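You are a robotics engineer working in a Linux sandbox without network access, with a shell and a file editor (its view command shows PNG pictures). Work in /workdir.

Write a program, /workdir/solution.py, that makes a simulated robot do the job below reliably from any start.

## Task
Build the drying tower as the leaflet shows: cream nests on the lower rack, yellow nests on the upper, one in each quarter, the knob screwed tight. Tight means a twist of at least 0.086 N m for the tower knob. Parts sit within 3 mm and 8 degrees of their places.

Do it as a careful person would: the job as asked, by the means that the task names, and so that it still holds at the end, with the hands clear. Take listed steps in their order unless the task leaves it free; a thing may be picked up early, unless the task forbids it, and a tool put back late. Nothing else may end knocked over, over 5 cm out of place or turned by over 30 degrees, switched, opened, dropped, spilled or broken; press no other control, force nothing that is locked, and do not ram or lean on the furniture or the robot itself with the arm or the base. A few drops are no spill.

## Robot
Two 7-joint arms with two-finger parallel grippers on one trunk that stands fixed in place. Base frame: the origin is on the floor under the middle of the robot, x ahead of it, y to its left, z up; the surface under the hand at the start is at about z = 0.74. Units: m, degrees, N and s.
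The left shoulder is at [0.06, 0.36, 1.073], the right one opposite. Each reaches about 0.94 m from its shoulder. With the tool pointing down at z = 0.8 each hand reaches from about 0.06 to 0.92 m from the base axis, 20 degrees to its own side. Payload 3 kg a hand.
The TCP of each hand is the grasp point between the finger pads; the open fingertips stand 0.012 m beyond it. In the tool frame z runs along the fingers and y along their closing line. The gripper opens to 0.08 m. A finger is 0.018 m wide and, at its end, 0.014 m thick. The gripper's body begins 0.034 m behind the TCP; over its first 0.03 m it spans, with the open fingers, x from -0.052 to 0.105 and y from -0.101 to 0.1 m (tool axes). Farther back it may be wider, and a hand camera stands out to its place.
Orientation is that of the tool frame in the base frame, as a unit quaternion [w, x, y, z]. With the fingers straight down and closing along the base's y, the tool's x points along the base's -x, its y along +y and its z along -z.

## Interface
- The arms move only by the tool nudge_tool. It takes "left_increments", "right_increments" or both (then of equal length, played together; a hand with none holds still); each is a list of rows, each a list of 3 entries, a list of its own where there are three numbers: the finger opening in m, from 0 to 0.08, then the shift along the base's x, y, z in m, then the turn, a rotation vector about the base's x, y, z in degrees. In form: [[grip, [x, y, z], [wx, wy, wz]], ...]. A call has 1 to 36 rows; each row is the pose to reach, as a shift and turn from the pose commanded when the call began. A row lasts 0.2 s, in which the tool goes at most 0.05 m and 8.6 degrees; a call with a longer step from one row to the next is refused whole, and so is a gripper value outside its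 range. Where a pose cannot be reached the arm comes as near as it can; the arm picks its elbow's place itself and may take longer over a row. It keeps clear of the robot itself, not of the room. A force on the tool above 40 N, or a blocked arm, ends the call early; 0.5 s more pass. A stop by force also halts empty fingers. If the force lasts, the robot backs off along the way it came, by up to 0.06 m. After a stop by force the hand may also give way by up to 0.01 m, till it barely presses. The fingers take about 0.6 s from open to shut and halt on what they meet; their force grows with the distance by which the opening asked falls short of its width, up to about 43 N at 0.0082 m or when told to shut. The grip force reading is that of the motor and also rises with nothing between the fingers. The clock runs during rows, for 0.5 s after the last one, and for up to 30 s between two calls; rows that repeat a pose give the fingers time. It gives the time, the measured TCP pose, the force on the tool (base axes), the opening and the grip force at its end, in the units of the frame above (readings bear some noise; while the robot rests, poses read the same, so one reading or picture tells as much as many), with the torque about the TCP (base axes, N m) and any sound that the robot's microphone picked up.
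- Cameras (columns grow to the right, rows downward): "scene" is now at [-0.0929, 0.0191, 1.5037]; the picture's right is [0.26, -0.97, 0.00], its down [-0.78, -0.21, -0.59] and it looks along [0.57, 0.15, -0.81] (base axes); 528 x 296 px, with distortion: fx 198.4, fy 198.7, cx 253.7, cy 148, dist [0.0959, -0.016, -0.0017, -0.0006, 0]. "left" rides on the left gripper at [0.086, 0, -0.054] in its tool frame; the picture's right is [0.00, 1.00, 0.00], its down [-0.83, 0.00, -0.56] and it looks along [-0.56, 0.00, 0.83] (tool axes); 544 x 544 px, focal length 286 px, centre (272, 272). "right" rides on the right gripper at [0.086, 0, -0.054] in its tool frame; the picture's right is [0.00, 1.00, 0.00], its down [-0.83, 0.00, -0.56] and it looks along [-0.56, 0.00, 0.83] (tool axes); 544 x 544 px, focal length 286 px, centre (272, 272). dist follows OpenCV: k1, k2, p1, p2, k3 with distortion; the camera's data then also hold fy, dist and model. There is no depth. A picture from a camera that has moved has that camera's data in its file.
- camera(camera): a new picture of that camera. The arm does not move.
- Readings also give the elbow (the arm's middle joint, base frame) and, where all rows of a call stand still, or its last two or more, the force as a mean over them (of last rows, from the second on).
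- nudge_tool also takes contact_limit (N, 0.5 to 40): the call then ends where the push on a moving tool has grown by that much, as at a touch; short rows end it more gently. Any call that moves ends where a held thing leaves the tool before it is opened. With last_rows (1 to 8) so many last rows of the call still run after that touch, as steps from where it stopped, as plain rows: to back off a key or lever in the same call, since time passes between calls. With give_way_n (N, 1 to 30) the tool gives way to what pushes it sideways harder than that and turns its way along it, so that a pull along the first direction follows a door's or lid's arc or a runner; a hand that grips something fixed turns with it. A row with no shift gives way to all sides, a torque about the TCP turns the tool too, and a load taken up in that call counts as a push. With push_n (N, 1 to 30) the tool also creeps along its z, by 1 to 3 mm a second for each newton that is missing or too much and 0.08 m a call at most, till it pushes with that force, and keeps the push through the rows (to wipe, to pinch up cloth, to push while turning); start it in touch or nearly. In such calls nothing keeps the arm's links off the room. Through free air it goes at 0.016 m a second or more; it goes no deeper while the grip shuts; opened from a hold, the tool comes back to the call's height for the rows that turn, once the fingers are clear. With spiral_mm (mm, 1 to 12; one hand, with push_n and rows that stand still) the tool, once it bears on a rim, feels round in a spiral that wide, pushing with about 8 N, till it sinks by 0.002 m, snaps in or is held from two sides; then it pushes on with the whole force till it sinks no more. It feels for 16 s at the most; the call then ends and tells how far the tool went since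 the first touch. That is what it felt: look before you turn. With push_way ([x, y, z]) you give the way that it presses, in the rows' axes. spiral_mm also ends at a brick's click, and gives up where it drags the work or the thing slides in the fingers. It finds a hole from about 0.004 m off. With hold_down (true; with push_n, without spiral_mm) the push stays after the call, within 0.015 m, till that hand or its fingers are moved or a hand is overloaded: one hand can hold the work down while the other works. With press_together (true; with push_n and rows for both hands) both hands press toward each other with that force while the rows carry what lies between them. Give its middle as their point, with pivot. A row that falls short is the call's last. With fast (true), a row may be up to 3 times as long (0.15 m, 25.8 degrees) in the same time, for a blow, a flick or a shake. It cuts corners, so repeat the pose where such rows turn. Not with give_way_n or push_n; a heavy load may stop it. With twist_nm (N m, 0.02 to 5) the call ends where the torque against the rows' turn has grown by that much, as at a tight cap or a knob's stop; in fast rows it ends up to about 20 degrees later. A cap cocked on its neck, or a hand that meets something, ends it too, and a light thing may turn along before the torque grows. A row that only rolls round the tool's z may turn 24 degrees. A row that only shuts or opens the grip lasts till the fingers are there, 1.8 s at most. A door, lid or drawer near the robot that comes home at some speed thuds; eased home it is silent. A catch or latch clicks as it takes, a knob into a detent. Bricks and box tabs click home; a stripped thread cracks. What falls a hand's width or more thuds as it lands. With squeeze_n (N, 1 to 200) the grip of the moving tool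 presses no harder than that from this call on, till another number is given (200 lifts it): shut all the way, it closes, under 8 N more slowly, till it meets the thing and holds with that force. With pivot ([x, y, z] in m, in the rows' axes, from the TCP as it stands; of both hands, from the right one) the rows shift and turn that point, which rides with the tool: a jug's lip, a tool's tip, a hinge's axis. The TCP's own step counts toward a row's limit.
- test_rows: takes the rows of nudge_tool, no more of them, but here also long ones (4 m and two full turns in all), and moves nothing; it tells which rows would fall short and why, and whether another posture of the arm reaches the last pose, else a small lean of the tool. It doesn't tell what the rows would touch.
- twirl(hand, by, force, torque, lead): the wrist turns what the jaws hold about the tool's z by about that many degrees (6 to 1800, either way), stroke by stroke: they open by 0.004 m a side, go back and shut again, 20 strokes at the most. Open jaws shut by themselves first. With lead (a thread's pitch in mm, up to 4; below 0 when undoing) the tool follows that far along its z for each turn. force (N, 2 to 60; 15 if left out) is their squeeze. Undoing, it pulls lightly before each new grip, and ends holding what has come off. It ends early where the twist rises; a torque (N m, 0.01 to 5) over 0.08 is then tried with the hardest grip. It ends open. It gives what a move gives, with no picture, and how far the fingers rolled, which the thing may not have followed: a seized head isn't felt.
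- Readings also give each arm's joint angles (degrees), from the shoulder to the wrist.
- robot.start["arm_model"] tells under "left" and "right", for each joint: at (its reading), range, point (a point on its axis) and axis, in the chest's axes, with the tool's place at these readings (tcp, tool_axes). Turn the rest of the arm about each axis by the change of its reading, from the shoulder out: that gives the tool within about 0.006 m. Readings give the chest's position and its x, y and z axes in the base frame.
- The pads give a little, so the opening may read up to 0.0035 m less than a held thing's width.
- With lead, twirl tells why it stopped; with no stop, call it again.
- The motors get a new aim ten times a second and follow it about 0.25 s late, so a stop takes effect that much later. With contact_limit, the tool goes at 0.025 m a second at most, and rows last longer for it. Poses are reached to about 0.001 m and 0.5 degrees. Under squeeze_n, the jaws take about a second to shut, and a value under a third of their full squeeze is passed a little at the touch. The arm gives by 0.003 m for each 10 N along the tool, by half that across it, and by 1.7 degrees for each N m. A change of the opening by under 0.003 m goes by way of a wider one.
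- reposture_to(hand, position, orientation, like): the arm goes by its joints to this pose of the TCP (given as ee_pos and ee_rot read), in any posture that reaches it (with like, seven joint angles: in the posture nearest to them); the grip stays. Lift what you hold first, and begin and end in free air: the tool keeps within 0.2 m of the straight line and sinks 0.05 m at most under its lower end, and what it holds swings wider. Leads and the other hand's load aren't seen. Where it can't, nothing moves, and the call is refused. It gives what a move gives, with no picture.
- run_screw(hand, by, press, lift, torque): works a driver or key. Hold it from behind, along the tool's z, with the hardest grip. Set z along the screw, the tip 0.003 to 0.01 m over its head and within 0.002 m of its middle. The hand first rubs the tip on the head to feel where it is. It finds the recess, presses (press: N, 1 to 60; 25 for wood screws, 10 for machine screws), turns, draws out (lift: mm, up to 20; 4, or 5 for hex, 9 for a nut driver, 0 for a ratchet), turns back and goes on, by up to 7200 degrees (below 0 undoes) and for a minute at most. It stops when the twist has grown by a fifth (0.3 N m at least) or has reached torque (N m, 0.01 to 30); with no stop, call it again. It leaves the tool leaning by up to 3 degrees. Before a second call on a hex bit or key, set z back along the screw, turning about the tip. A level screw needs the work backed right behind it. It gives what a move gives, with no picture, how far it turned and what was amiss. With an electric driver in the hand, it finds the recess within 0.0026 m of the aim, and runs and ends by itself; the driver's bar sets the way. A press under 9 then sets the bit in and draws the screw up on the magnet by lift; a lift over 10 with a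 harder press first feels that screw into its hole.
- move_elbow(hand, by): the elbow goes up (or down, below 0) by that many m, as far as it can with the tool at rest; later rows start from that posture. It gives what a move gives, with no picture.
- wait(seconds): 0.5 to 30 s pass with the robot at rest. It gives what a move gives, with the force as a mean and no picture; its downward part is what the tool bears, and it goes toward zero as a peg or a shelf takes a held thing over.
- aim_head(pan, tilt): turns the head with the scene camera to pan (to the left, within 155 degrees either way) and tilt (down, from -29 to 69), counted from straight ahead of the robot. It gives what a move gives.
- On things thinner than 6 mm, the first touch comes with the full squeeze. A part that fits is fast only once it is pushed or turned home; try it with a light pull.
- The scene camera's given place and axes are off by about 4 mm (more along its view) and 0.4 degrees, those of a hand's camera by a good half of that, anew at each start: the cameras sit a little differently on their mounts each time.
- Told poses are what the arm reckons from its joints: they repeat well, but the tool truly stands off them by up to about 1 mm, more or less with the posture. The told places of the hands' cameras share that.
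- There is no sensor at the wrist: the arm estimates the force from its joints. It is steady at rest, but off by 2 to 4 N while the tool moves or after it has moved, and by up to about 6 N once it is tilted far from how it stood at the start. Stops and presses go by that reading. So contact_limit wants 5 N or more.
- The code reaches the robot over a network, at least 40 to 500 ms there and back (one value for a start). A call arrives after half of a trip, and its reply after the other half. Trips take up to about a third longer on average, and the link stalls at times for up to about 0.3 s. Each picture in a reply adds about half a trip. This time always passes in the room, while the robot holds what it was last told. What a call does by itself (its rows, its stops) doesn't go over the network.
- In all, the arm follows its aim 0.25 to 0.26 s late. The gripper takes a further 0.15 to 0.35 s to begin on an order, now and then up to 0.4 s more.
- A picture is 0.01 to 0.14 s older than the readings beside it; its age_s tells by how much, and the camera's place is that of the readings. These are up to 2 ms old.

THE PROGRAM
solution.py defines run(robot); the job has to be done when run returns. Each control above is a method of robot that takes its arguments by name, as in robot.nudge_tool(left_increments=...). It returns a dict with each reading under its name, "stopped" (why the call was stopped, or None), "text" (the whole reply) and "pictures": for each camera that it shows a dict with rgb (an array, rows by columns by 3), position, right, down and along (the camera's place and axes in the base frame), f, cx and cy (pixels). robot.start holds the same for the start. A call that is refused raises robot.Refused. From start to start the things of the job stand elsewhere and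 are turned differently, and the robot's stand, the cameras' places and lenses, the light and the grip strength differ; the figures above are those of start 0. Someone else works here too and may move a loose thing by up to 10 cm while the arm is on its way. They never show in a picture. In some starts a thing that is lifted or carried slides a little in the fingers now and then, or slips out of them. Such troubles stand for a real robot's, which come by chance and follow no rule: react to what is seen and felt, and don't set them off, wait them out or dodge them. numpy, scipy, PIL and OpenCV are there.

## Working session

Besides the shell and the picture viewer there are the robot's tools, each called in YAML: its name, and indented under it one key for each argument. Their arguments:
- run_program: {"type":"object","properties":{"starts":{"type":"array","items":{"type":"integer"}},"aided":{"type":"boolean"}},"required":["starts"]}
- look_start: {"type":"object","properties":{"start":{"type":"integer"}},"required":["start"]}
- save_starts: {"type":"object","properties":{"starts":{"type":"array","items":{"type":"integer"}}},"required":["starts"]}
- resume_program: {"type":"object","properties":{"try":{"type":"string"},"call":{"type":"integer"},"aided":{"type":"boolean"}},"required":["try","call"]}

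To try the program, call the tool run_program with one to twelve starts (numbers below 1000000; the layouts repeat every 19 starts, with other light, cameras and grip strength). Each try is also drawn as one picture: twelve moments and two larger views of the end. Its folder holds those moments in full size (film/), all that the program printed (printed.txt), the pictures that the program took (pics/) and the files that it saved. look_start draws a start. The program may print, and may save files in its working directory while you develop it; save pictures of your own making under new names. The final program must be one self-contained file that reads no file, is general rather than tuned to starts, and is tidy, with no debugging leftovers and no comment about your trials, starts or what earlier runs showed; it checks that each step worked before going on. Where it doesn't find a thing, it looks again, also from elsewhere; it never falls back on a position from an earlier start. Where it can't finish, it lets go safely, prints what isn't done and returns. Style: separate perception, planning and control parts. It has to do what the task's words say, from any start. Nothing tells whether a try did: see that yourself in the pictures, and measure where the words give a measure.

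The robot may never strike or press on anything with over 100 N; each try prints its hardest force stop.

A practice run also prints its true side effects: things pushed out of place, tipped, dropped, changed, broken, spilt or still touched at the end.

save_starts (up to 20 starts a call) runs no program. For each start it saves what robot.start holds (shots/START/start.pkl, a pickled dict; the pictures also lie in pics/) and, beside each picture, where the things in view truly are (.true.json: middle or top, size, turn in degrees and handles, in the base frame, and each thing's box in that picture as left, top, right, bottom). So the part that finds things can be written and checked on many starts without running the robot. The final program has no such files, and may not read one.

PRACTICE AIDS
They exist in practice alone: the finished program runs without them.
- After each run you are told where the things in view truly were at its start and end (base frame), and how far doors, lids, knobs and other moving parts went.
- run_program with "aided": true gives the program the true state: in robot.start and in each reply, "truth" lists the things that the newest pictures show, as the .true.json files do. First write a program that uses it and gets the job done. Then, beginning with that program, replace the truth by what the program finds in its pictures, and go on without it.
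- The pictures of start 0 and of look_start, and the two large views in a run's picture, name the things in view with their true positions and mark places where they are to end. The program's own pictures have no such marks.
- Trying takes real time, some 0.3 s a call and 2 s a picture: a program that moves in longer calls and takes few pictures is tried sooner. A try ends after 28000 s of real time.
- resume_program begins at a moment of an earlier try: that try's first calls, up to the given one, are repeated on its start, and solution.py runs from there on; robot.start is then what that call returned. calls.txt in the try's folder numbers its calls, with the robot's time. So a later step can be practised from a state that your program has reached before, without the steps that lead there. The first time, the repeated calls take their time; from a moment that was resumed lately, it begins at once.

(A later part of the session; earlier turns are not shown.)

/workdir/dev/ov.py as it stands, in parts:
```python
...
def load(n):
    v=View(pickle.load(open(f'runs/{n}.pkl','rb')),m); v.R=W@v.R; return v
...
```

```bash
cd /workdir; cat solution.py; for s in 5 10 15 23 27 33; do echo == $s; cut -c1-220 runs/007_start$s/printed.txt | head -60; done
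```

```text
import numpy as np, cv2, pickle
from scipy.spatial.transform import Rotation as Rot

DOWN = Rot.from_quat([0, 1, 0, 0])
def quat(q): return Rot.from_quat([q[1], q[2], q[3], q[0]])
def ori(yaw=0, pitch=0, roll=0):
    return Rot.from_euler('z', yaw, degrees=True) * Rot.from_euler('y', -pitch, degrees=True) * Rot.from_euler('x', roll, degrees=True) * DOWN

class Arm:
    def __init__(s, robot, hand):
        s.r, s.h = robot, hand
        s.last = robot.start
        s.p = np.array(s.last[hand + '_ee_pos']); s.R = quat(s.last[hand + '_ee_rot']); s.g = min(0.08, s.last[hand + '_grip_width'])
    def go(s, p=None, R=None, g=None, step=0.045, ang=8, hold=0, **kw):
        p = s.p if p is None else np.array(p, float); R = s.R if R is None else R; g = s.g if g is None else g
        d = p - s.p; w = (R * s.R.inv()).as_rotvec(degrees=True)
        n = max(1, int(np.ceil(max(np.linalg.norm(d) / step, np.linalg.norm(w) / ang))))
        rows = [[g, list(d * (i + 1) / n), list(w * (i + 1) / n)] for i in range(n)]
        rows += [rows[-1]] * hold
        s.last = s.r.nudge_tool(**{s.h + '_increments': rows}, **kw)
        s.g = g
        if s.last['stopped']:
            print('STOP', s.last['stopped'])
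            s.p = np.array(s.last[s.h + '_ee_pos']); s.R = quat(s.last[s.h + '_ee_rot'])
        else: s.p, s.R = p, R
        return s.last
    def look_at(s, target, dist, yaw, elev):
        R = ori(yaw, 90 - 34 - elev)
        al = R.apply([-.56, 0, .83])
        cam = np.array(target) - al * dist
        return s.go(cam - R.apply([.086, 0, -.054]), R)
def setup(robot):
    global L, R, RB
    RB = robot
    L, R = Arm(robot, 'left'), Arm(robot, 'right')
    return L, R
def pic(a, n):
    r = RB.camera(camera=a.h)
    p = r['pictures'][a.h]
    pickle.dump(p, open(n + '.pkl', 'wb'))
    cv2.imwrite(n + '.png', p['rgb'][..., ::-1])
    return r
def say(a, n):
    r = a.last; h = a.h
    print(n, r['time_s'], r[h + '_ee_pos'], 'F', r[h + '_force'], 'M', r[h + '_moment'], 'w', r[h + '_grip_width'], r[h + '_finger_force'], r['stopped'], {k: v for k, v in r.items() if not k.startswith(('left', 'right', 'chest', 'head', 'time', 'text', 'pict', 'truth', 'stopped'))})
def pick(a, xy, z, yaw, op, sq, n):
    a.go([*xy, .92], ori(yaw), op)
    a.go([*xy, z + .03]); a.go([*xy, z], step=.015, hold=1); say(a, n + ' down')
    a.go(g=0, squeeze_n=sq); say(a, n + ' shut')
    a.go([*xy, .90], step=.03, hold=1); say(a, n + ' up'); pic(a, n + '_held')
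def sync(a, r):
    a.last = r; a.p = np.array(r[a.h + '_ee_pos']); a.R = quat(r[a.h + '_ee_rot']); a.g = min(.08, r[a.h + '_grip_width'])
import time
def both(robot, L, R, pl, Rl, pr, Rr):
    n = 1; D = []
    for a, p, Q in ((L, pl, Rl), (R, pr, Rr)):
        d = np.array(p) - a.p; w = (Q * a.R.inv()).as_rotvec(degrees=True); D.append((d, w))
        n = max(n, int(np.ceil(max(np.linalg.norm(d) / .045, np.linalg.norm(w) / (8 if np.linalg.norm(d) > 0 else 22)))))
        a.p, a.R = np.array(p), Q
    rows = [[[.08, list(d * min(1, (i + 1) / n)), list(w * min(1, (i + 1) / n))] for i in range(n + 1)] for d, w in D]
    r = robot.nudge_tool(left_increments=rows[0], right_increments=rows[1])
    L.last = R.last = r
    if r['stopped']: print(r['stopped'])
def run(robot):
    t0 = time.time()
    L, R = setup(robot)
    T = robot.start['truth']
    def pic(a, n):
        r = RB.camera(camera=a.h)
        p = r['pictures'][a.h]; p['truth'] = r.get('truth'); p['reading'] = {k: v for k, v in a.last.items() if k not in ('pictures', 'text', 'truth')}
        pickle.dump(p, open(n + '.pkl', 'wb'))
        return r
    for k, (x, y, z, yaw) in enumerate([(.58, .22, 1.08, 0), (.36, .22, 1.08, 0), (.47, .2, .93, 0), (.47, .2, .93, 75), (.47, .2, .93, -75), (.47, .2, .93, -150)]):
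        both(robot, L, R, [x, y + .08, z], ori(yaw), [x, -y + .08, z], ori(-yaw))
        pic(L, 'sL%d' % k); pic(R, 'sR%d' % k)
    both(robot, L, R, [.47, .28, .93], ori(0), [.47, -.12, .93], ori(0))
    both(robot, L, R, [.4, .4, 1.03], ori(0), [.4, -.4, 1.03], ori(0))
    print('survey', L.last['time_s'], time.time() - t0)
    F = np.array([t for t in T if 'foot' in t['name']][0]['centre'][:2])
    def near(r, t):
        c = [u for u in r['truth'] if u['name'] == t['name']]
        return [(u['centre'], u['yaw'], u['tilt']) for u in c if np.hypot(*(np.array(u['centre'][:2]) - r['pictures'][list(r['pictures'])[0]]['position'][:2])) < .13]
    def iso(t):
        return min(np.hypot(*(np.array(t['centre'][:2]) - u['centre'][:2])) - u['size'][0] / 2 for u in T if u is not t)
    for name, z, sq, op in (('rack', .759, 20, .05), ('spacer', .772, 15, .05), ('knob', .765, 15, .055), ('cream', .7555, 4, .068), ('yellow', .7555, 4, .068)):
        c = [t for t in T if name in t['name'] and t['centre'][0] < .66]
        if not c: continue
        t = max(c, key=iso); xy = np.array(t['centre'][:2])
        a = L if xy[1] > .05 else R
        if name == 'rack': yaw = (t['yaw'] + 45) % 90 - 90
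        else:
            def sc(y):
                u = np.array([-np.sin(np.radians(y)), np.cos(np.radians(y))])
                return min(np.hypot(*(xy + s * .042 * u - o['centre'][:2])) - o['size'][0] / 2 for o in T if o is not t for s in (-1, 1))
            yaw = max(range(-60, 61, 15), key=sc)
        a.go([*xy, .93], ori(yaw), op); a.go([*xy, z + .06], hold=1); r = pic(a, name + '_hover'); print(name, t['centre'], 'now', near(r, t))
        n = near(r, t)
        if not n or np.hypot(*(np.array(n[0][0][:2]) - xy)) > .004:
            a.go([*xy, .93]); a.go([.4, .4 if a is L else -.4, 1.03], ori(0)); continue
        a.go([*xy, z], step=.02, hold=1); pic(a, name + '_down')
        a.go(g=0, squeeze_n=sq); say(a, name + ' shut')
        for j, P in enumerate(([*xy, .9], [.55, .05, .92], [*xy, .9])):
            a.go(P, hold=1); r = pic(a, name + '_held%d' % j); print('  held', a.last['time_s'], a.last[a.h + '_ee_pos'], a.last[a.h + '_grip_width'], a.last[a.h + '_finger_force'], near(r, t))
            if a.last['stopped']: print(a.last['text'][:300]); break
        else:
            a.go([*xy, z + .015]); a.go([*xy, z - .002], contact_limit=5); say(a, 'down')
        a.go(g=op, hold=2); a.go([*a.p[:2], .93]); pic(a, name + '_after')
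        a.go([.4, .4 if a is L else -.4, 1.03], ori(0))
    def free(P): return min(np.hypot(*(P - u['centre'][:2])) - u['size'][0] / 2 for u in T if 'foot' not in u['name'])
    P = max([F + .07 * np.array([np.cos(w), np.sin(w)]) for w in np.radians(range(100, 261, 10))], key=free)
    L.go([*F, .93], ori(0), .05); L.go([*F, .89], hold=1); pic(L, 'foot_hover')
    if free(P) > .072:
        L.go([*F, .826], step=.02); L.go(g=0, squeeze_n=30); say(L, 'foot'); L.go([*F, .831], step=.003, hold=3); say(L, 'lift'); pic(L, 'foot_held')
        L.go([*P, .831], step=.015); L.go([*P, .824], contact_limit=5); say(L, 'set'); L.go(g=.05, hold=2); L.go([*P, .93])
    print('foot', F, P, free(P), time.time() - t0)
== 5
survey 19.0 28.752772092819214
rack [0.538, 0.293, 0.75] now [([0.538, 0.293, 0.75], 111.0, 0)]
rack shut 26.0 [0.5378, 0.2932, 0.7588] F [0.6, -0.6, 1.7] M [0.33, 0.18, 0.05] w 0.0269 20.2 None {}
  held 27.6 [0.5378, 0.2928, 0.8998] 0.0269 20.1 [([0.538, 0.293, 0.891], 111.0, 0)]
  held 29.7 [0.5501, 0.0503, 0.9197] 0.0269 19.5 [([0.55, 0.05, 0.911], 111.0, 0)]
  held 31.9 [0.5382, 0.2934, 0.9] 0.0269 20.6 [([0.538, 0.293, 0.891], 111.0, 0)]
STOP stopped in row 1 (left hand): the force on the tool changed by as much as was asked; the commanded pose now lies on the row's line, as far along as the tool got
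down 34.9 [0.5374, 0.2929, 0.7587] F [-1.3, -1.4, 0.0] M [0.24, -0.14, 0.07] w 0.0269 19.7 stopped in row 1 (left hand): the force on the tool changed by as much as was asked; the commanded pose now lies on the row's lin
spacer [0.628, 0.1, 0.757] now [([0.628, 0.1, 0.757], 155.0, 0)]
spacer shut 49.8 [0.6286, 0.1004, 0.7725] F [-0.7, -1.5, 0.7] M [0.2, -0.06, -0.09] w 0.0252 13.1 None {}
  held 51.2 [0.6286, 0.1005, 0.901] 0.0252 13.3 [([0.629, 0.1, 0.885], 155.0, 0)]
  held 52.8 [0.5501, 0.0498, 0.9202] 0.0252 13.7 [([0.551, 0.05, 0.905], 155.0, 0)]
  held 54.3 [0.6288, 0.1005, 0.9006] 0.0252 13.0 [([0.629, 0.1, 0.885], 155.0, 0)]
STOP stopped in row 1 (left hand): the force on the tool changed by as much as was asked; the commanded pose now lies on the row's line, as far along as the tool got
down 57.2 [0.6286, 0.0995, 0.7723] F [-0.6, 0.0, 1.2] M [-0.08, -0.02, 0.01] w 0.0252 13.0 stopped in row 1 (left hand): the force on the tool changed by as much as was asked; the commanded pose now lies on the row's lin
knob [0.545, 0.072, 0.757] now [([0.545, 0.072, 0.757], -90.0, 0)]
knob shut 71.8 [0.5449, 0.0729, 0.7649] F [-0.6, -1.1, 0.8] M [0.18, -0.04, 0.11] w 0.0335 15.0 None {}
  held 73.4 [0.5452, 0.0728, 0.9003] 0.0334 15.3 [([0.546, 0.073, 0.892], -90.0, 0)]
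  held 74.6 [0.55, 0.0512, 0.9198] 0.0334 15.3 [([0.551, 0.051, 0.912], -90.0, 0)]
  held 75.7 [0.5458, 0.0729, 0.9002] 0.0334 15.5 [([0.546, 0.073, 0.892], -90.0, 0)]
STOP stopped in row 1 (left hand): the force on the tool changed by as much as was asked; the commanded pose now lies on the row's line, as far along as the tool got
down 78.6 [0.545, 0.0724, 0.7648] F [0.4, 0.2, 0.5] M [-0.04, 0.02, 0.06] w 0.0334 14.9 stopped in row 1 (left hand): the force on the tool changed by as much as was asked; the commanded pose now lies on the row's line, 
cream [0.511, -0.288, 0.748] now [([0.511, -0.288, 0.748], -122.0, 0)]
cream shut 92.0 [0.5107, -0.2878, 0.7558] F [1.5, 0.2, 0.5] M [-0.16, 0.52, 0.06] w 0.0502 4.9 None {}
  held 93.7 [0.5102, -0.2883, 0.9005] 0.0502 4.8 [([0.51, -0.288, 0.893], -122.0, 0)]
  held 96.2 [0.5491, 0.0507, 0.9198] 0.0502 5.0 [([0.516, -0.069, 0.748], -159.0, 0), ([0.55, 0.051, 0.913], -122.0, 0)]
  held 98.9 [0.5104, -0.2877, 0.9006] 0.0502 4.6 [([0.511, -0.288, 0.893], -122.0, 0)]
STOP stopped in row 1 (right hand): the force on the tool changed by as much as was asked; the commanded pose now lies on the row's line, as far along as the tool got
down 101.8 [0.5106, -0.287, 0.7557] F [0.4, 1.8, -0.2] M [-0.31, 0.23, -0.02] w 0.0502 4.9 stopped in row 1 (right hand): the force on the tool changed by as much as was asked; the commanded pose now lies on the row's li
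yellow [0.594, -0.155, 0.748] now [([0.594, -0.155, 0.748], -161.0, 0)]
yellow shut 115.3 [0.594, -0.1557, 0.7551] F [0.7, 1.2, -0.1] M [-0.19, 0.34, 0.04] w 0.0494 4.5 None {}
  held 116.9 [0.594, -0.1561, 0.9002] 0.0494 4.5 [([0.593, -0.155, 0.893], -161.0, 0)]
  held 118.8 [0.5499, 0.0493, 0.9202] 0.0494 4.5 [([0.549, 0.05, 0.913], -161.0, 0)]
  held 120.9 [0.5943, -0.1558, 0.8995] 0.0494 4.6 [([0.594, -0.155, 0.892], -161.0, 0)]
STOP stopped in row 1 (right hand): the force on the tool changed by as much as was asked; the commanded pose now lies on the row's line, as far along as the tool got
down 123.8 [0.5939, -0.1558, 0.7545] F [1.7, 2.0, -0.5] M [-0.09, 0.19, 0.14] w 0.0494 5.0 stopped in row 1 (right hand): the force on the tool changed by as much as was asked; the commanded pose now lies on the row's li
foot 138.9 [0.7889, 0.0848, 0.8264] F [0.1, -0.2, -0.1] M [0.05, 0.14, -0.13] w 0.0098 30.8 None {}
lift 140.5 [0.7888, 0.0855, 0.8288] F [0.0, -1.2, -5.8] M [0.15, 0.08, -0.15] w 0.0098 31.0 None {}
STOP stopped in row 1 (left hand): the force on the tool changed by as much as was asked; the commanded pose now lies on the row's line, as far along as the tool got
set 143.5 [0.7443, 0.1385, 0.8263] F [0.1, -1.6, -4.8] M [0.08, 0.03, 0.07] w 0.0098 31.4 stopped in row 1 (left hand): the force on the tool changed by as much as was asked; the commanded pose now lies on the row's line
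foot [0.789 0.085] [0.74400487 0.13862311] 0.10926558774698444 208.135910987854
== 10
survey 22.2 33.84533619880676
rack [0.518, 0.468, 0.75] now [([0.518, 0.468, 0.75], -94.0, 0)]
rack shut 30.6 [0.5174, 0.4679, 0.7591] F [-0.8, 0.0, 0.4] M [-0.05, -0.23, -0.01] w 0.0268 20.5 None {}
  held 32.3 [0.5172, 0.4682, 0.8997] 0.0268 21.3 [([0.518, 0.468, 0.891], -94.0, 0)]
  held 35.7 [0.5496, 0.0501, 0.92] 0.0268 20.7 [([0.551, 0.05, 0.907], -94.0, 0)]
  held 39.6 [0.5176, 0.4681, 0.9004] 0.0268 20.3 [([0.518, 0.468, 0.888], -94.0, 0)]
STOP stopped in row 1 (left hand): the force on the tool changed by as much as was asked; the commanded pose now lies on the row's line, as far along as the tool got
down 42.9 [0.5183, 0.4686, 0.7624] F [0.4, -0.1, 1.7] M [0.08, 0.03, -0.16] w 0.0268 20.9 stopped in row 1 (left hand): the force on the tool changed by as much as was asked; the commanded pose now lies on the row's line
spacer [0.457, 0.263, 0.757] now [([0.457, 0.263, 0.757], -104.0, 0)]
spacer shut 58.5 [0.4567, 0.2626, 0.7712] F [-0.3, -0.8, 1.5] M [0.16, -0.02, -0.09] w 0.0248 13.2 None {}
  held 60.0 [0.4565, 0.2623, 0.8992] 0.0248 13.4 [([0.457, 0.262, 0.885], -104.0, 0)]
  held 62.5 [0.5496, 0.0493, 0.9191] 0.0248 13.4 [([0.551, 0.05, 0.905], -104.0, 0)]
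  held 64.8 [0.4567, 0.263, 0.8993] 0.0248 12.8 [([0.457, 0.263, 0.885], -104.0, 0)]
STOP stopped in row 1 (left hand): the force on the tool changed by as much as was asked; the commanded pose now lies on the row's line, as far along as the tool got
down 68.1 [0.4573, 0.2624, 0.7707] F [-1.1, -1.1, 0.6] M [0.2, 0.0, -0.08] w 0.0248 13.2 stopped in row 1 (left hand): the force on the tool changed by as much as was asked; the commanded pose now lies on the row's line,
knob [0.475, 0.15, 0.757] now [([0.475, 0.15, 0.757], 3.0, 0)]
knob shut 82.3 [0.4742, 0.1505, 0.7648] F [-0.7, -0.1, 0.4] M [0.06, -0.2, 0.08] w 0.0332 12.6 None {}
  held 84.0 [0.4736, 0.1504, 0.9] 0.0332 12.7 [([0.473, 0.15, 0.892], 3.0, 0)]
  held 85.8 [0.5493, 0.0499, 0.9198] 0.0332 13.0 [([0.549, 0.05, 0.912], 3.0, 0)]
  held 87.6 [0.4746, 0.1505, 0.9001] 0.0332 13.2 [([0.474, 0.151, 0.892], 3.0, 0)]
STOP stopped in row 1 (left hand): the force on the tool changed by as much as was asked; the commanded pose now lies on the row's line, as far along as the tool got
down 90.9 [0.4747, 0.1504, 0.765] F [0.0, 0.4, 1.2] M [-0.09, 0.1, -0.08] w 0.0332 12.7 stopped in row 1 (left hand): the force on the tool changed by as much as was asked; the commanded pose now lies on the row's line, 
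cream [0.488, -0.002, 0.748] now [([0.488, -0.002, 0.748], -26.0, 0)]
cream shut 106.2 [0.4877, -0.0016, 0.7552] F [-0.1, 0.6, -1.3] M [-0.02, -0.09, 0.19] w 0.05 5.9 None {}
  held 107.9 [0.4874, -0.0017, 0.8994] 0.05 5.6 [([0.487, -0.002, 0.892], -26.0, 0)]
  held 109.5 [0.5501, 0.0501, 0.92] 0.05 5.6 [([0.55, 0.05, 0.913], -26.0, 0)]
  held 111.1 [0.4873, -0.0017, 0.8996] 0.05 5.8 [([0.487, -0.002, 0.892], -26.0, 0)]
STOP stopped in row 1 (right hand): the force on the tool changed by as much as was asked; the commanded pose now lies on the row's line, as far along as the tool got
down 114.4 [0.488, -0.0017, 0.7546] F [0.8, 0.1, 0.6] M [0.04, 0.14, -0.14] w 0.05 5.4 stopped in row 1 (right hand): the force on the tool changed by as much as was asked; the commanded pose now lies on the row's line, 
< truncated lines 188-209 >
...5847, 0.0457, 0.772] F [-2.0, -0.7, 0.7] M [-0.09, -0.05, 0.08] w 0.0255 14.1 stopped in row 1 (right hand): the force on the tool changed by as much as was asked; the commanded pose now lies on the row's li
knob [0.513, -0.152, 0.757] now [([0.513, -0.152, 0.757], -126.0, 0)]
knob shut 69.9 [0.5134, -0.1517, 0.7652] F [-1.9, -2.4, -0.1] M [0.2, -0.11, -0.1] w 0.0333 13.3 None {}
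  held 71.4 [0.5129, -0.152, 0.8999] 0.0333 13.1 [([0.513, -0.152, 0.892], -125.0, 0)]
  held 73.2 [0.5504, 0.0501, 0.9203] 0.0333 13.1 [([0.55, 0.05, 0.912], -125.0, 0)]
  held 75.1 [0.5129, -0.1524, 0.8997] 0.0333 12.7 [([0.513, -0.153, 0.891], -125.0, 0)]
STOP stopped in row 1 (right hand): the force on the tool changed by as much as was asked; the commanded pose now lies on the row's line, as far along as the tool got
down 77.9 [0.5135, -0.1513, 0.7651] F [-1.1, -1.8, -0.2] M [0.21, 0.04, -0.07] w 0.0333 13.2 stopped in row 1 (right hand): the force on the tool changed by as much as was asked; the commanded pose now lies on the row's 
cream [0.592, 0.195, 0.748] now [([0.592, 0.195, 0.748], 134.0, 0)]
cream shut 92.4 [0.5918, 0.1954, 0.7548] F [-0.1, 0.5, -0.6] M [-0.12, -0.09, 0.21] w 0.0502 4.1 None {}
  held 94.0 [0.5916, 0.1955, 0.8994] 0.0502 4.5 [([0.592, 0.196, 0.893], 134.0, 0)]
  held 95.6 [0.5497, 0.0504, 0.9199] 0.0502 4.3 [([0.55, 0.051, 0.913], 134.0, 0)]
  held 97.4 [0.5918, 0.1962, 0.8993] 0.0502 4.6 [([0.591, 0.196, 0.893], 134.0, 0)]
STOP stopped in row 1 (left hand): the force on the tool changed by as much as was asked; the commanded pose now lies on the row's line, as far along as the tool got
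down 100.3 [0.5918, 0.1955, 0.7548] F [-0.8, 0.8, 0.3] M [-0.07, -0.01, 0.32] w 0.0502 4.5 stopped in row 1 (left hand): the force on the tool changed by as much as was asked; the commanded pose now lies on the row's lin
yellow [0.611, -0.047, 0.748] now [([0.611, -0.047, 0.748], -110.0, 0), ([0.588, -0.136, 0.748], 38.0, 0)]
yellow shut 113.6 [0.6103, -0.0476, 0.7549] F [-0.8, -1.1, -0.4] M [0.06, 0.13, -0.13] w 0.0496 4.0 None {}
  held 115.2 [0.61, -0.0475, 0.8998] 0.0496 4.5 [([0.61, -0.047, 0.893], -110.0, 0), ([0.588, -0.136, 0.748], 38.0, 0)]
  held 116.6 [0.5492, 0.0496, 0.9202] 0.0496 4.0 [([0.55, 0.05, 0.913], -110.0, 0)]
  held 118.0 [0.6103, -0.0479, 0.8999] 0.0496 3.6 [([0.611, -0.047, 0.893], -110.0, 0), ([0.588, -0.136, 0.748], 38.0, 0)]
down 120.7 [0.6107, -0.0472, 0.7545] F [-2.2, 0.5, 0.5] M [-0.13, -0.21, 0.02] w 0.0496 3.8 None {}
foot 135.0 [0.7263, 0.0963, 0.8262] F [-1.4, 0.6, -0.9] M [-0.06, -0.16, 0.1] w 0.0099 27.8 None {}
lift 136.5 [0.7263, 0.0964, 0.8288] F [-2.0, 2.2, -6.8] M [-0.28, -0.23, 0.18] w 0.0099 28.2 None {}
STOP stopped in row 1 (left hand): the force on the tool changed by as much as was asked; the commanded pose now lies on the row's line, as far along as the tool got
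set 139.4 [0.714, 0.1648, 0.8263] F [-1.1, -0.5, -4.9] M [-0.05, -0.05, 0.15] w 0.0099 27.8 stopped in row 1 (left hand): the force on the tool changed by as much as was asked; the commanded pose now lies on the row's li
foot [0.726 0.096] [0.71384463 0.16493654] 0.09999870409776826 211.0687689781189
== 23
survey 20.6 32.464080572128296
rack [0.421, 0.39, 0.75] now [([0.421, 0.39, 0.75], -95.0, 0)]
rack shut 28.8 [0.4207, 0.3904, 0.7589] F [1.5, 1.5, -0.3] M [0.0, 0.01, 0.01] w 0.0269 16.0 None {}
  held 30.4 [0.4203, 0.3906, 0.9001] 0.0269 16.5 [([0.421, 0.39, 0.891], -95.0, 0)]
  held 34.0 [0.5493, 0.0513, 0.9205] 0.0269 17.2 [([0.55, 0.051, 0.912], -95.0, 0)]
  held 37.6 [0.4215, 0.3899, 0.9001] 0.0269 16.9 [([0.422, 0.39, 0.891], -95.0, 0)]
STOP stopped in row 1 (left hand): the force on the tool changed by as much as was asked; the commanded pose now lies on the row's line, as far along as the tool got
down 41.5 [0.4211, 0.3909, 0.7586] F [1.0, -0.6, 0.1] M [0.17, -0.14, 0.09] w 0.0269 16.8 stopped in row 1 (left hand): the force on the tool changed by as much as was asked; the commanded pose now lies on the row's line
spacer [0.392, 0.08, 0.757] now [([0.392, 0.08, 0.757], 79.0, 0)]
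spacer shut 57.1 [0.3916, 0.0798, 0.7722] F [0.0, 2.4, 0.7] M [-0.07, -0.16, -0.03] w 0.025 13.6 None {}
  held 58.6 [0.3917, 0.0796, 0.8994] 0.025 13.2 [([0.392, 0.08, 0.884], 78.0, 0)]
  held 60.5 [0.5498, 0.0497, 0.9194] 0.025 13.7 [([0.55, 0.05, 0.904], 78.0, 0)]
  held 62.3 [0.3918, 0.0794, 0.8999] 0.025 13.8 [([0.392, 0.08, 0.885], 78.0, 0)]
STOP stopped in row 1 (left hand): the force on the tool changed by as much as was asked; the commanded pose now lies on the row's line, as far along as the tool got
down 65.4 [0.3919, 0.079, 0.772] F [0.4, 0.7, 0.0] M [0.07, -0.24, -0.01] w 0.025 15.9 stopped in row 1 (left hand): the force on the tool changed by as much as was asked; the commanded pose now lies on the row's line, a
knob [0.334, 0.112, 0.757] now [([0.334, 0.112, 0.757], 107.0, 0)]
knob shut 78.3 [0.3334, 0.1132, 0.7653] F [0.6, 1.0, -0.8] M [0.03, -0.09, -0.02] w 0.0333 14.0 None {}
  held 79.9 [0.3336, 0.1125, 0.8997] 0.0333 13.6 [([0.335, 0.112, 0.892], 107.0, 0)]
  held 82.2 [0.55, 0.0504, 0.9197] 0.0333 14.3 [([0.551, 0.05, 0.912], 107.0, 0)]
  held 84.4 [0.3337, 0.1128, 0.8998] 0.0333 13.9 [([0.335, 0.113, 0.892], 107.0, 0)]
STOP stopped in row 1 (left hand): the force on the tool changed by as much as was asked; the commanded pose now lies on the row's line, as far along as the tool got
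down 87.5 [0.3338, 0.1119, 0.7646] F [0.8, 1.2, -0.5] M [-0.04, -0.02, 0.15] w 0.0333 14.2 stopped in row 1 (left hand): the force on the tool changed by as much as was asked; the commanded pose now lies on the row's lin
cream [0.393, -0.087, 0.748] now [([0.393, -0.087, 0.748], 61.0, 0)]
cream shut 101.7 [0.3925, -0.0868, 0.7556] F [-1.4, 1.3, -2.3] M [-0.21, -0.13, -0.03] w 0.0502 4.6 None {}
  held 103.3 [0.3923, -0.087, 0.8997] 0.0502 4.5 [([0.392, -0.087, 0.892], 61.0, 0)]
  held 105.4 [0.5493, 0.0495, 0.9194] 0.0502 5.2 [([0.55, 0.05, 0.912], 61.0, 0), ([0.479, 0.025, 0.748], -165.0, 0), ([0.497, 0.101, 0.748], 90.0, 0), ([0.566, -0.099, 0.748], -80.0, 0)]
  held 107.4 [0.3923, -0.0869, 0.8995] 0.0502 4.2 [([0.392, -0.087, 0.892], 61.0, 0)]
STOP stopped in row 1 (right hand): the force on the tool changed by as much as was asked; the commanded pose now lies on the row's line, as far along as the tool got
down 110.5 [0.3929, -0.0867, 0.7551] F [-0.3, 0.5, -0.6] M [-0.23, 0.09, -0.03] w 0.0502 4.6 stopped in row 1 (right hand): the force on the tool changed by as much as was asked; the commanded pose now lies on the row's 
yellow [0.344, -0.192, 0.748] now [([0.344, -0.192, 0.748], 132.0, 0)]
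yellow shut 123.8 [0.3434, -0.1923, 0.756] F [0.8, -0.6, 0.8] M [0.01, 0.13, -0.07] w 0.0506 3.4 None {}
  held 125.6 [0.3438, -0.1927, 0.8996] 0.0506 2.8 [([0.344, -0.192, 0.892], 132.0, 0)]
  held 128.3 [0.549, 0.0499, 0.9197] 0.0506 3.3 [([0.55, 0.05, 0.912], 132.0, 0)]
  held 130.9 [0.3435, -0.1926, 0.9] 0.0506 3.4 [([0.344, -0.192, 0.892], 132.0, 0)]
down 133.7 [0.3441, -0.1918, 0.7548] F [0.3, -0.6, 3.3] M [-0.02, 0.05, -0.02] w 0.0506 3.4 None {}
foot 146.2 [0.6519, 0.0875, 0.8265] F [0.7, -2.2, 0.5] M [0.26, 0.11, 0.03] w 0.0099 28.5 None {}
lift 147.9 [0.6522, 0.0874, 0.8286] F [0.7, 2.2, -6.5] M [-0.09, 0.05, 0.0] w 0.0099 28.5 None {}
STOP stopped in row 1 (left hand): the force on the tool changed by as much as was asked; the commanded pose now lies on the row's line, as far along as the tool got
set 151.0 [0.6395, 0.0192, 0.8264] F [1.1, -0.1, -4.8] M [0.06, -0.06, 0.11] w 0.0099 27.7 stopped in row 1 (left hand): the force on the tool changed by as much as was asked; the commanded pose now lies on the row's lin
foot [0.652 0.087] [0.63984463 0.01806346] 0.1129083886635932 230.71383810043335
== 27
survey 20.0 30.200878620147705
rack [0.58, 0.251, 0.75] now [([0.58, 0.251, 0.75], -86.0, 0)]
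rack shut 26.9 [0.58, 0.2511, 0.7589] F [2.1, -0.8, 2.9] M [0.11, 0.2, 0.12] w 0.027 20.3 None {}
  held 28.5 [0.58, 0.2517, 0.8999] 0.027 21.1 [([0.58, 0.252, 0.891], -86.0, 0)]
  held 30.6 [0.5497, 0.05, 0.9194] 0.027 20.3 [([0.55, 0.05, 0.91], -86.0, 0)]
  held 32.8 [0.5799, 0.2515, 0.9005] 0.027 20.6 [([0.58, 0.251, 0.891], -86.0, 0)]
STOP stopped in row 1 (left hand): the force on the tool changed by as much as was asked; the commanded pose now lies on the row's line, as far along as the tool got
down 35.7 [0.5805, 0.2509, 0.7588] F [-0.1, -0.8, 0.6] M [0.02, -0.06, 0.04] w 0.027 20.7 stopped in row 1 (left hand): the force on the tool changed by as much as was asked; the commanded pose now lies on the row's line
spacer [0.488, -0.057, 0.757] now [([0.488, -0.057, 0.757], 37.0, 0)]
spacer shut 50.8 [0.4878, -0.0569, 0.7725] F [1.4, -1.0, 1.1] M [0.19, 0.1, 0.19] w 0.0255 12.4 None {}
  held 52.2 [0.4879, -0.0576, 0.9001] 0.0255 12.5 [([0.488, -0.058, 0.884], 37.0, 0)]
  held 53.8 [0.5498, 0.0496, 0.9206] 0.0255 12.6 [([0.55, 0.05, 0.905], 37.0, 0)]
  held 55.5 [0.4877, -0.0573, 0.9004] 0.0255 12.3 [([0.487, -0.057, 0.885], 37.0, 0)]
STOP stopped in row 1 (right hand): the force on the tool changed by as much as was asked; the commanded pose now lies on the row's line, as far along as the tool got
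down 58.5 [0.4878, -0.0575, 0.7721] F [1.0, -0.6, 1.9] M [0.12, 0.06, 0.14] w 0.0255 11.8 stopped in row 1 (right hand): the force on the tool changed by as much as was asked; the commanded pose now lies on the row's lin
knob [0.636, -0.276, 0.757] now [([0.636, -0.276, 0.757], -138.0, 0)]
knob shut 73.7 [0.6357, -0.276, 0.7652] F [1.4, -0.7, 0.5] M [0.09, 0.34, -0.03] w 0.0333 12.2 None {}
  held 75.3 [0.6355, -0.2761, 0.8999] 0.0333 11.9 [([0.636, -0.276, 0.892], -138.0, 0)]
  held 77.8 [0.5497, 0.0502, 0.9206] 0.0333 12.4 [([0.55, 0.05, 0.912], -138.0, 0)]
  held 80.5 [0.6359, -0.2755, 0.8997] 0.0333 12.0 [([0.636, -0.276, 0.891], -138.0, 0)]
STOP stopped in row 1 (right hand): the force on the tool changed by as much as was asked; the commanded pose now lies on the row's line, as far along as the tool got
down 84.2 [0.6357, -0.2755, 0.7647] F [1.6, -0.7, 0.6] M [0.23, 0.06, 0.3] w 0.0336 12.7 stopped in row 1 (right hand): the force on the tool changed by as much as was asked; the commanded pose now lies on the row's line
cream [0.485, -0.141, 0.748] now [([0.485, -0.141, 0.748], -21.0, 0)]
cream shut 98.6 [0.4851, -0.1411, 0.7554] F [0.8, -0.6, 1.2] M [0.23, 0.18, 0.19] w 0.0501 3.9 None {}
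  held 100.2 [0.485, -0.1413, 0.9003] 0.0501 3.1 [([0.485, -0.141, 0.893], -21.0, 0)]
  held 102.1 [0.5499, 0.0497, 0.9199] 0.0501 3.9 [([0.55, 0.05, 0.913], -21.0, 0)]
  held 104.1 [0.4858, -0.1414, 0.9004] 0.0501 3.8 [([0.486, -0.141, 0.893], -21.0, 0)]
STOP stopped in row 1 (right hand): the force on the tool changed by as much as was asked; the commanded pose now lies on the row's line, as far along as the tool got
down 107.2 [0.4849, -0.1408, 0.7546] F [0.9, -1.4, 1.2] M [0.35, 0.18, 0.2] w 0.0501 3.7 stopped in row 1 (right hand): the force on the tool changed by as much as was asked; the commanded pose now lies on the row's line
yellow [0.647, -0.161, 0.748] now [([0.647, -0.161, 0.748], 168.0, 0)]
yellow shut 122.5 [0.6472, -0.1615, 0.7554] F [0.8, -0.2, -0.9] M [0.23, 0.21, 0.3] w 0.0501 5.7 None {}
  held 124.1 [0.6473, -0.1618, 0.8998] 0.0501 5.5 [([0.647, -0.161, 0.892], 168.0, 0)]
  held 126.2 [0.5497, 0.0496, 0.9203] 0.0501 5.4 [([0.549, 0.05, 0.913], 168.0, 0)]
  held 129.2 [0.6478, -0.1607, 0.8996] 0.0501 5.5 [([0.648, -0.16, 0.892], 168.0, 0)]
STOP stopped in row 1 (right hand): the force on the tool changed by as much as was asked; the commanded pose now lies on the row's line, as far along as the tool got
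down 132.8 [0.6473, -0.1617, 0.7549] F [2.1, -0.8, 2.2] M [0.25, 0.35, 0.28] w 0.0501 5.4 stopped in row 1 (right hand): the force on the tool changed by as much as was asked; the commanded pose now lies on the row's lin
foot 147.3 [0.6292, -0.0001, 0.8259] F [1.8, -1.1, 1.4] M [0.02, 0.01, -0.01] w 0.0099 24.6 None {}
lift 148.9 [0.6289, -0.0, 0.8286] F [0.6, -1.9, -5.4] M [0.15, 0.1, -0.14] w 0.0099 23.8 None {}
STOP stopped in row 1 (left hand): the force on the tool changed by as much as was asked; the commanded pose now lies on the row's line, as far along as the tool got
set 151.9 [0.5754, 0.0448, 0.8258] F [0.1, 0.2, -5.6] M [-0.03, 0.02, 0.03] w 0.0099 24.6 stopped in row 1 (left hand): the force on the tool changed by as much as was asked; the commanded pose now lies on the row's line
foot [0.63 0.  ] [0.57637689 0.04499513] 0.11603672559469139 220.2357485294342
== 33
survey 21.7 31.025210857391357
rack [0.477, 0.462, 0.75] now [([0.455, 0.513, 0.75], -86.0, 0)]
knob [0.454, 0.227, 0.757] now [([0.454, 0.227, 0.757], 23.0, 0)]
knob shut 35.8 [0.4537, 0.2273, 0.7648] F [1.2, 0.8, 1.4] M [-0.03, 0.32, 0.02] w 0.0332 15.0 None {}
  held 37.5 [0.4534, 0.2274, 0.8998] 0.0332 14.6 [([0.453, 0.227, 0.892], 22.0, 0)]
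  held 39.8 [0.5499, 0.0496, 0.92] 0.0332 15.3 [([0.55, 0.05, 0.912], 22.0, 0)]
  held 41.9 [0.4536, 0.2275, 0.9003] 0.0332 15.1 [([0.454, 0.227, 0.893], 22.0, 0)]
STOP stopped in row 1 (left hand): the force on the tool changed by as much as was asked; the commanded pose now lies on the row's line, as far along as the tool got
down 45.3 [0.4539, 0.2264, 0.7645] F [1.3, 0.6, 1.9] M [0.01, 0.17, 0.07] w 0.0332 15.5 stopped in row 1 (left hand): the force on the tool changed by as much as was asked; the commanded pose now lies on the row's line, 
cream [0.577, -0.102, 0.748] now [([0.438, -0.099, 0.748], -74.0, 0), ([0.577, -0.102, 0.748], -154.0, 0)]
yellow [0.471, -0.009, 0.748] now [([0.471, -0.009, 0.748], 107.0, 0)]
yellow shut 70.1 [0.4703, -0.0093, 0.7555] F [-1.3, -0.4, -1.2] M [-0.11, -0.2, 0.14] w 0.0505 4.2 None {}
  held 71.7 [0.4708, -0.0087, 0.8999] 0.0502 3.8 [([0.471, -0.009, 0.892], 107.0, 0)]
  held 73.5 [0.5496, 0.0502, 0.9198] 0.0502 4.1 [([0.549, 0.05, 0.913], 107.0, 0)]
  held 75.2 [0.4705, -0.0092, 0.9003] 0.0502 4.0 [([0.471, -0.009, 0.893], 107.0, 0)]
STOP stopped in row 1 (right hand): the force on the tool changed by as much as was asked; the commanded pose now lies on the row's line, as far along as the tool got
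down 78.4 [0.4711, -0.0093, 0.7552] F [-1.5, -0.9, -0.1] M [0.09, -0.17, 0.11] w 0.0502 3.4 stopped in row 1 (right hand): the force on the tool changed by as much as was asked; the commanded pose now lies on the row's l
foot 92.5 [0.5918, 0.1547, 0.826] F [0.5, 0.9, 1.7] M [-0.11, 0.13, -0.04] w 0.0099 31.2 None {}
lift 94.2 [0.5915, 0.1552, 0.829] F [0.3, 0.0, -5.8] M [0.05, 0.15, -0.04] w 0.0099 31.8 None {}
STOP stopped in row 1 (left hand): the force on the tool changed by as much as was asked; the commanded pose now lies on the row's line, as far along as the tool got
set 97.4 [0.5797, 0.2238, 0.8261] F [-0.7, -0.5, -5.3] M [-0.02, -0.23, -0.07] w 0.0099 31.3 stopped in row 1 (left hand): the force on the tool changed by as much as was asked; the commanded pose now lies on the row's l
foot [0.592 0.154] [0.57984463 0.22293654] 0.10891021392917312 137.1806139945984
```

```bash
cd /workdir; sed -n 30,60p runs/007_start10/printed.txt | cut -c1-160; ls runs/007_start10 | head -80 | tr '\n' ' '; cat dev/mont.py; python3 -c "
import pickle
d=pickle.load(open('shots/0/start.pkl','rb'))
print(d.keys()); print(d['arm_model']); print(d['text'])
print({k:(v if k!='rgb' else v.shape) for k,v in d['pictures']['scene'].items()})
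"
```

```text
yellow [0.524, -0.12, 0.748] now [([0.576, 0.023, 0.748], 158.0, 0), ([0.524, -0.12, 0.748], -53.0, 0)]
foot 139.4 [0.6274, 0.1841, 0.8262] F [-1.6, 0.1, -0.2] M [0.06, 0.02, 0.01] w 0.0098 26.2 None {}
lift 141.1 [0.6275, 0.1851, 0.829] F [-1.0, -0.5, -7.8] M [0.31, -0.04, -0.17] w 0.0098 27.1 None {}
STOP stopped in row 1 (left hand): the force on the tool changed by as much as was asked; the commanded pose now lies on the row's line, as far along as the too
set 145.0 [0.6153, 0.2537, 0.8323] F [-0.8, -1.0, -5.0] M [0.31, -0.13, -0.23] w 0.0096 25.2 stopped in row 1 (left hand): the force on the tool changed by as m
foot [0.628 0.185] [0.61584463 0.25393654] 0.14536510975415537 218.19280362129211
calls.txt cream_after.pkl cream_down.pkl cream_held0.pkl cream_held1.pkl cream_held2.pkl cream_hover.pkl film film.png foot_held.pkl foot_hover.pkl knob_after.pkl knob_down.pkl knob_held0.pkl knob_held1.pkl knob_held2.pkl knob_hover.pkl pics printed.txt rack_after.pkl rack_down.pkl rack_held0.pkl rack_held1.pkl rack_held2.pkl rack_hover.pkl sL0.pkl sL1.pkl sL2.pkl sL3.pkl sL4.pkl sL5.pkl sR0.pkl sR1.pkl sR2.pkl sR3.pkl sR4.pkl sR5.pkl solution.py spacer_after.pkl spacer_down.pkl spacer_held0.pkl spacer_held1.pkl spacer_held2.pkl spacer_hover.pkl yellow_hover.pkl import sys,cv2,numpy as np
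out,cols,scale=sys.argv[1],int(sys.argv[2]),float(sys.argv[3])
ims=[]
for f in sys.argv[4:]:
    rot=f.endswith(':r'); f=f[:-2] if rot else f
    im=cv2.imread(f)
    if rot: im=im[::-1,::-1].copy()
    im=cv2.resize(im,None,fx=scale,fy=scale,interpolation=cv2.INTER_CUBIC if scale>1 else cv2.INTER_AREA)
    cv2.putText(im,'/'.join(f.split('/')[-3:]).replace('pics/',''),(3,14),0,.45,(0,255,255),1)
    ims.append(im)
H=max(i.shape[0] for i in ims);W=max(i.shape[1] for i in ims)
ims=[np.pad(i,((0,H-i.shape[0]),(0,W-i.shape[1]),(0,0))) for i in ims]
while len(ims)%cols: ims.append(ims[0]*0)
cv2.imwrite(out,np.vstack([np.hstack(ims[i:i+cols]) for i in range(0,len(ims),cols)]))
dict_keys(['stopped', 'text', 'time_s', 'left_ee_pos', 'left_ee_rot', 'left_force', 'left_moment', 'left_grip_width', 'left_finger_force', 'left_joint angles', 'left_elbow', 'right_ee_pos', 'right_ee_rot', 'right_force', 'right_moment', 'right_grip_width', 'right_finger_force', 'right_joint angles', 'right_elbow', 'chest position', 'chest axes', 'head pan, tilt', 'pictures', 'arm_model'])
{'left': {'at': [5.61, -27.79, 6.73, 146.8, 3.48, 61.29, 9.67], 'range': [[-164.0, 164.0], [-99.0, 99.0], [-164.0, 164.0], [6.0, 174.0], [-164.0, 164.0], [-33.0, 179.0], [-209.0, 119.0]], 'point': [[0.06, 0.36, 0.0], [0.06, 0.36, 0.0], [-0.0866, 0.3744, 0.2795], [-0.0155, 0.3577, 0.3177], [0.3537, 0.2886, 0.2028], [0.3537, 0.2886, 0.2028], [0.4397, 0.2738, 0.0952]], 'axis': [[0.0, 0.0, -1.0], [0.0978, 0.9952, 0.0], [0.4641, -0.0456, -0.8846], [0.2002, 0.9782, 0.0546], [-0.8608, 0.149, 0.4866], [0.1715, 0.9852, 0.0016], [0.0067, -0.0028, 1.0]], 'slides': [False, False, False, False, False, False, False], 'tcp': [0.439, 0.274, -0.0048], 'tool_axes': [[-1.0, 0.0035, 0.0067], [0.0035, 1.0, 0.0028], [-0.0067, 0.0028, -1.0]]},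 'right': {'at': [5.29, 10.25, 3.62, 114.41, -0.78, 55.33, 9.28], 'range': [[-164.0, 164.0], [-99.0, 99.0], [-164.0, 164.0], [6.0, 174.0], [-164.0, 164.0], [-33.0, 179.0], [-209.0, 119.0]], 'point': [[0.06, -0.36, 0.0], [0.06, -0.36, 0.0], [0.116, -0.3548, 0.311], [0.1962, -0.3421, 0.2963], [0.5544, -0.2846, 0.1459], [0.5544, -0.2846, 0.1459], [0.6413, -0.2704, 0.0389]], 'axis': [[0.0, 0.0, 1.0], [-0.0923, 0.9957, 0.0], [0.1773, 0.0164, 0.984], [-0.154, 0.988, 0.0112], [0.8119, 0.133, -0.5685], [-0.1616, 0.9869, 0.0001], [0.0005, 0.0001, -1.0]], 'slides': [False, False, False, False, False, False, False], 'tcp': [0.6414, -0.2703, -0.0611], 'tool_axes': [[-1.0, -0.0004, -0.0005], [-0.0004, 1.0, 0.0001], [0.0005, 0.0001, -1.0]]}}
time_s: 0.0
left_ee_pos: [0.4393, 0.274, 1.0682]
left_ee_rot: [-0.004, 0.002, 1.0, 0.002]
left_force: [0.0, 0.0, 0.0]
left_moment: [0.0, 0.0, 0.0]
left_grip_width: 0.0801
left_finger_force: 0.1
left_joint angles: [5.6, -27.8, 6.7, 146.8, 3.5, 61.3, 9.7]
left_elbow: [-0.015, 0.358, 1.391]
right_ee_pos: [0.6413, -0.2706, 1.0119]
right_ee_rot: [0.0, 0.0, 1.0, 0.0]
right_force: [0.0, 0.0, 0.0]
right_moment: [0.0, 0.0, 0.0]
right_grip_width: 0.0801
right_finger_force: 0.0
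right_joint angles: [5.3, 10.3, 3.6, 114.4, -0.8, 55.3, 9.3]
right_elbow: [0.196, -0.3421, 1.369]
chest position: [0.0002, 0.0002, 1.0728]
chest axes: [[1.0, -0.0002, 0.0], [0.0002, 1.0, 0.0], [0.0, 0.0, 1.0]]
head pan, tilt: [15.0, 54.2]
{'position': array([-0.0929,  0.0191,  1.5037]), 'right': array([ 0.2594, -0.9658,  0.    ]), 'down': array([-0.7828, -0.2103, -0.5856]), 'along': array([ 0.5656,  0.1519, -0.8106]), 'f': 198.4, 'cx': 253.7, 'cy': 148.0, 'fy': 198.7, 'dist': array([ 0.0959, -0.016 , -0.0017, -0.0006,  0.    ]), 'model': 'radial', 'age_s': 0.013, 'rgb': (296, 528, 3)}
```

```bash
cd /workdir; python3 dev/mont.py /tmp/m1.png 4 0.75 runs/007_start10/sL{0,1,2,3}.pkl runs/007_start10/sR{0,1,2,3}.pkl runs/007_start10/{rack,spacer,knob,cream}_hover.pkl 2>&1 | tail -3; ls runs/007_start10/pics | head
```

```text
    im=cv2.resize(im,None,fx=scale,fy=scale,interpolation=cv2.INTER_CUBIC if scale>1 else cv2.INTER_AREA)
cv2.error: OpenCV(4.12.0) /io/opencv/modules/imgproc/src/resize.cpp:4208: error: (-215:Assertion failed) !ssize.empty() in function 'resize'

000_left.json
000_left.png
000_right.json
000_right.png
000_scene.json
000_scene.png
002_left.json
002_left.png
003_right.json
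003_right.png
```

```bash
cd /workdir; cat > dev/mont.py <<'E'
import sys,cv2,numpy as np,pickle
out,cols,scale=sys.argv[1],int(sys.argv[2]),float(sys.argv[3])
ims=[]
for f in sys.argv[4:]:
    rot=f.endswith(':r'); f=f[:-2] if rot else f
    im=np.ascontiguousarray(pickle.load(open(f,'rb'))['rgb'][...,::-1]) if f.endswith('.pkl') else cv2.imread(f)
    if rot: im=im[::-1,::-1].copy()
    im=cv2.resize(im,None,fx=scale,fy=scale,interpolation=cv2.INTER_CUBIC if scale>1 else cv2.INTER_AREA)
    cv2.putText(im,'/'.join(f.split('/')[-3:]).replace('pics/','').replace('runs/',''),(3,14),0,.45,(0,255,255),1)
    ims.append(im)
H=max(i.shape[0] for i in ims);W=max(i.shape[1] for i in ims)
ims=[np.pad(i,((0,H-i.shape[0]),(0,W-i.shape[1]),(0,0))) for i in ims]
while len(ims)%cols: ims.append(ims[0]*0)
cv2.imwrite(out,np.vstack([np.hstack(ims[i:i+cols]) for i in range(0,len(ims),cols)]))
E
python3 dev/mont.py /tmp/m1.png 4 0.85 runs/007_start10/sL{0,1,2,3}.pkl runs/007_start10/sR{0,1,2,3}.pkl runs/007_start10/{rack,spacer,knob,cream}_hover.pkl
```

```text
(no output)
```

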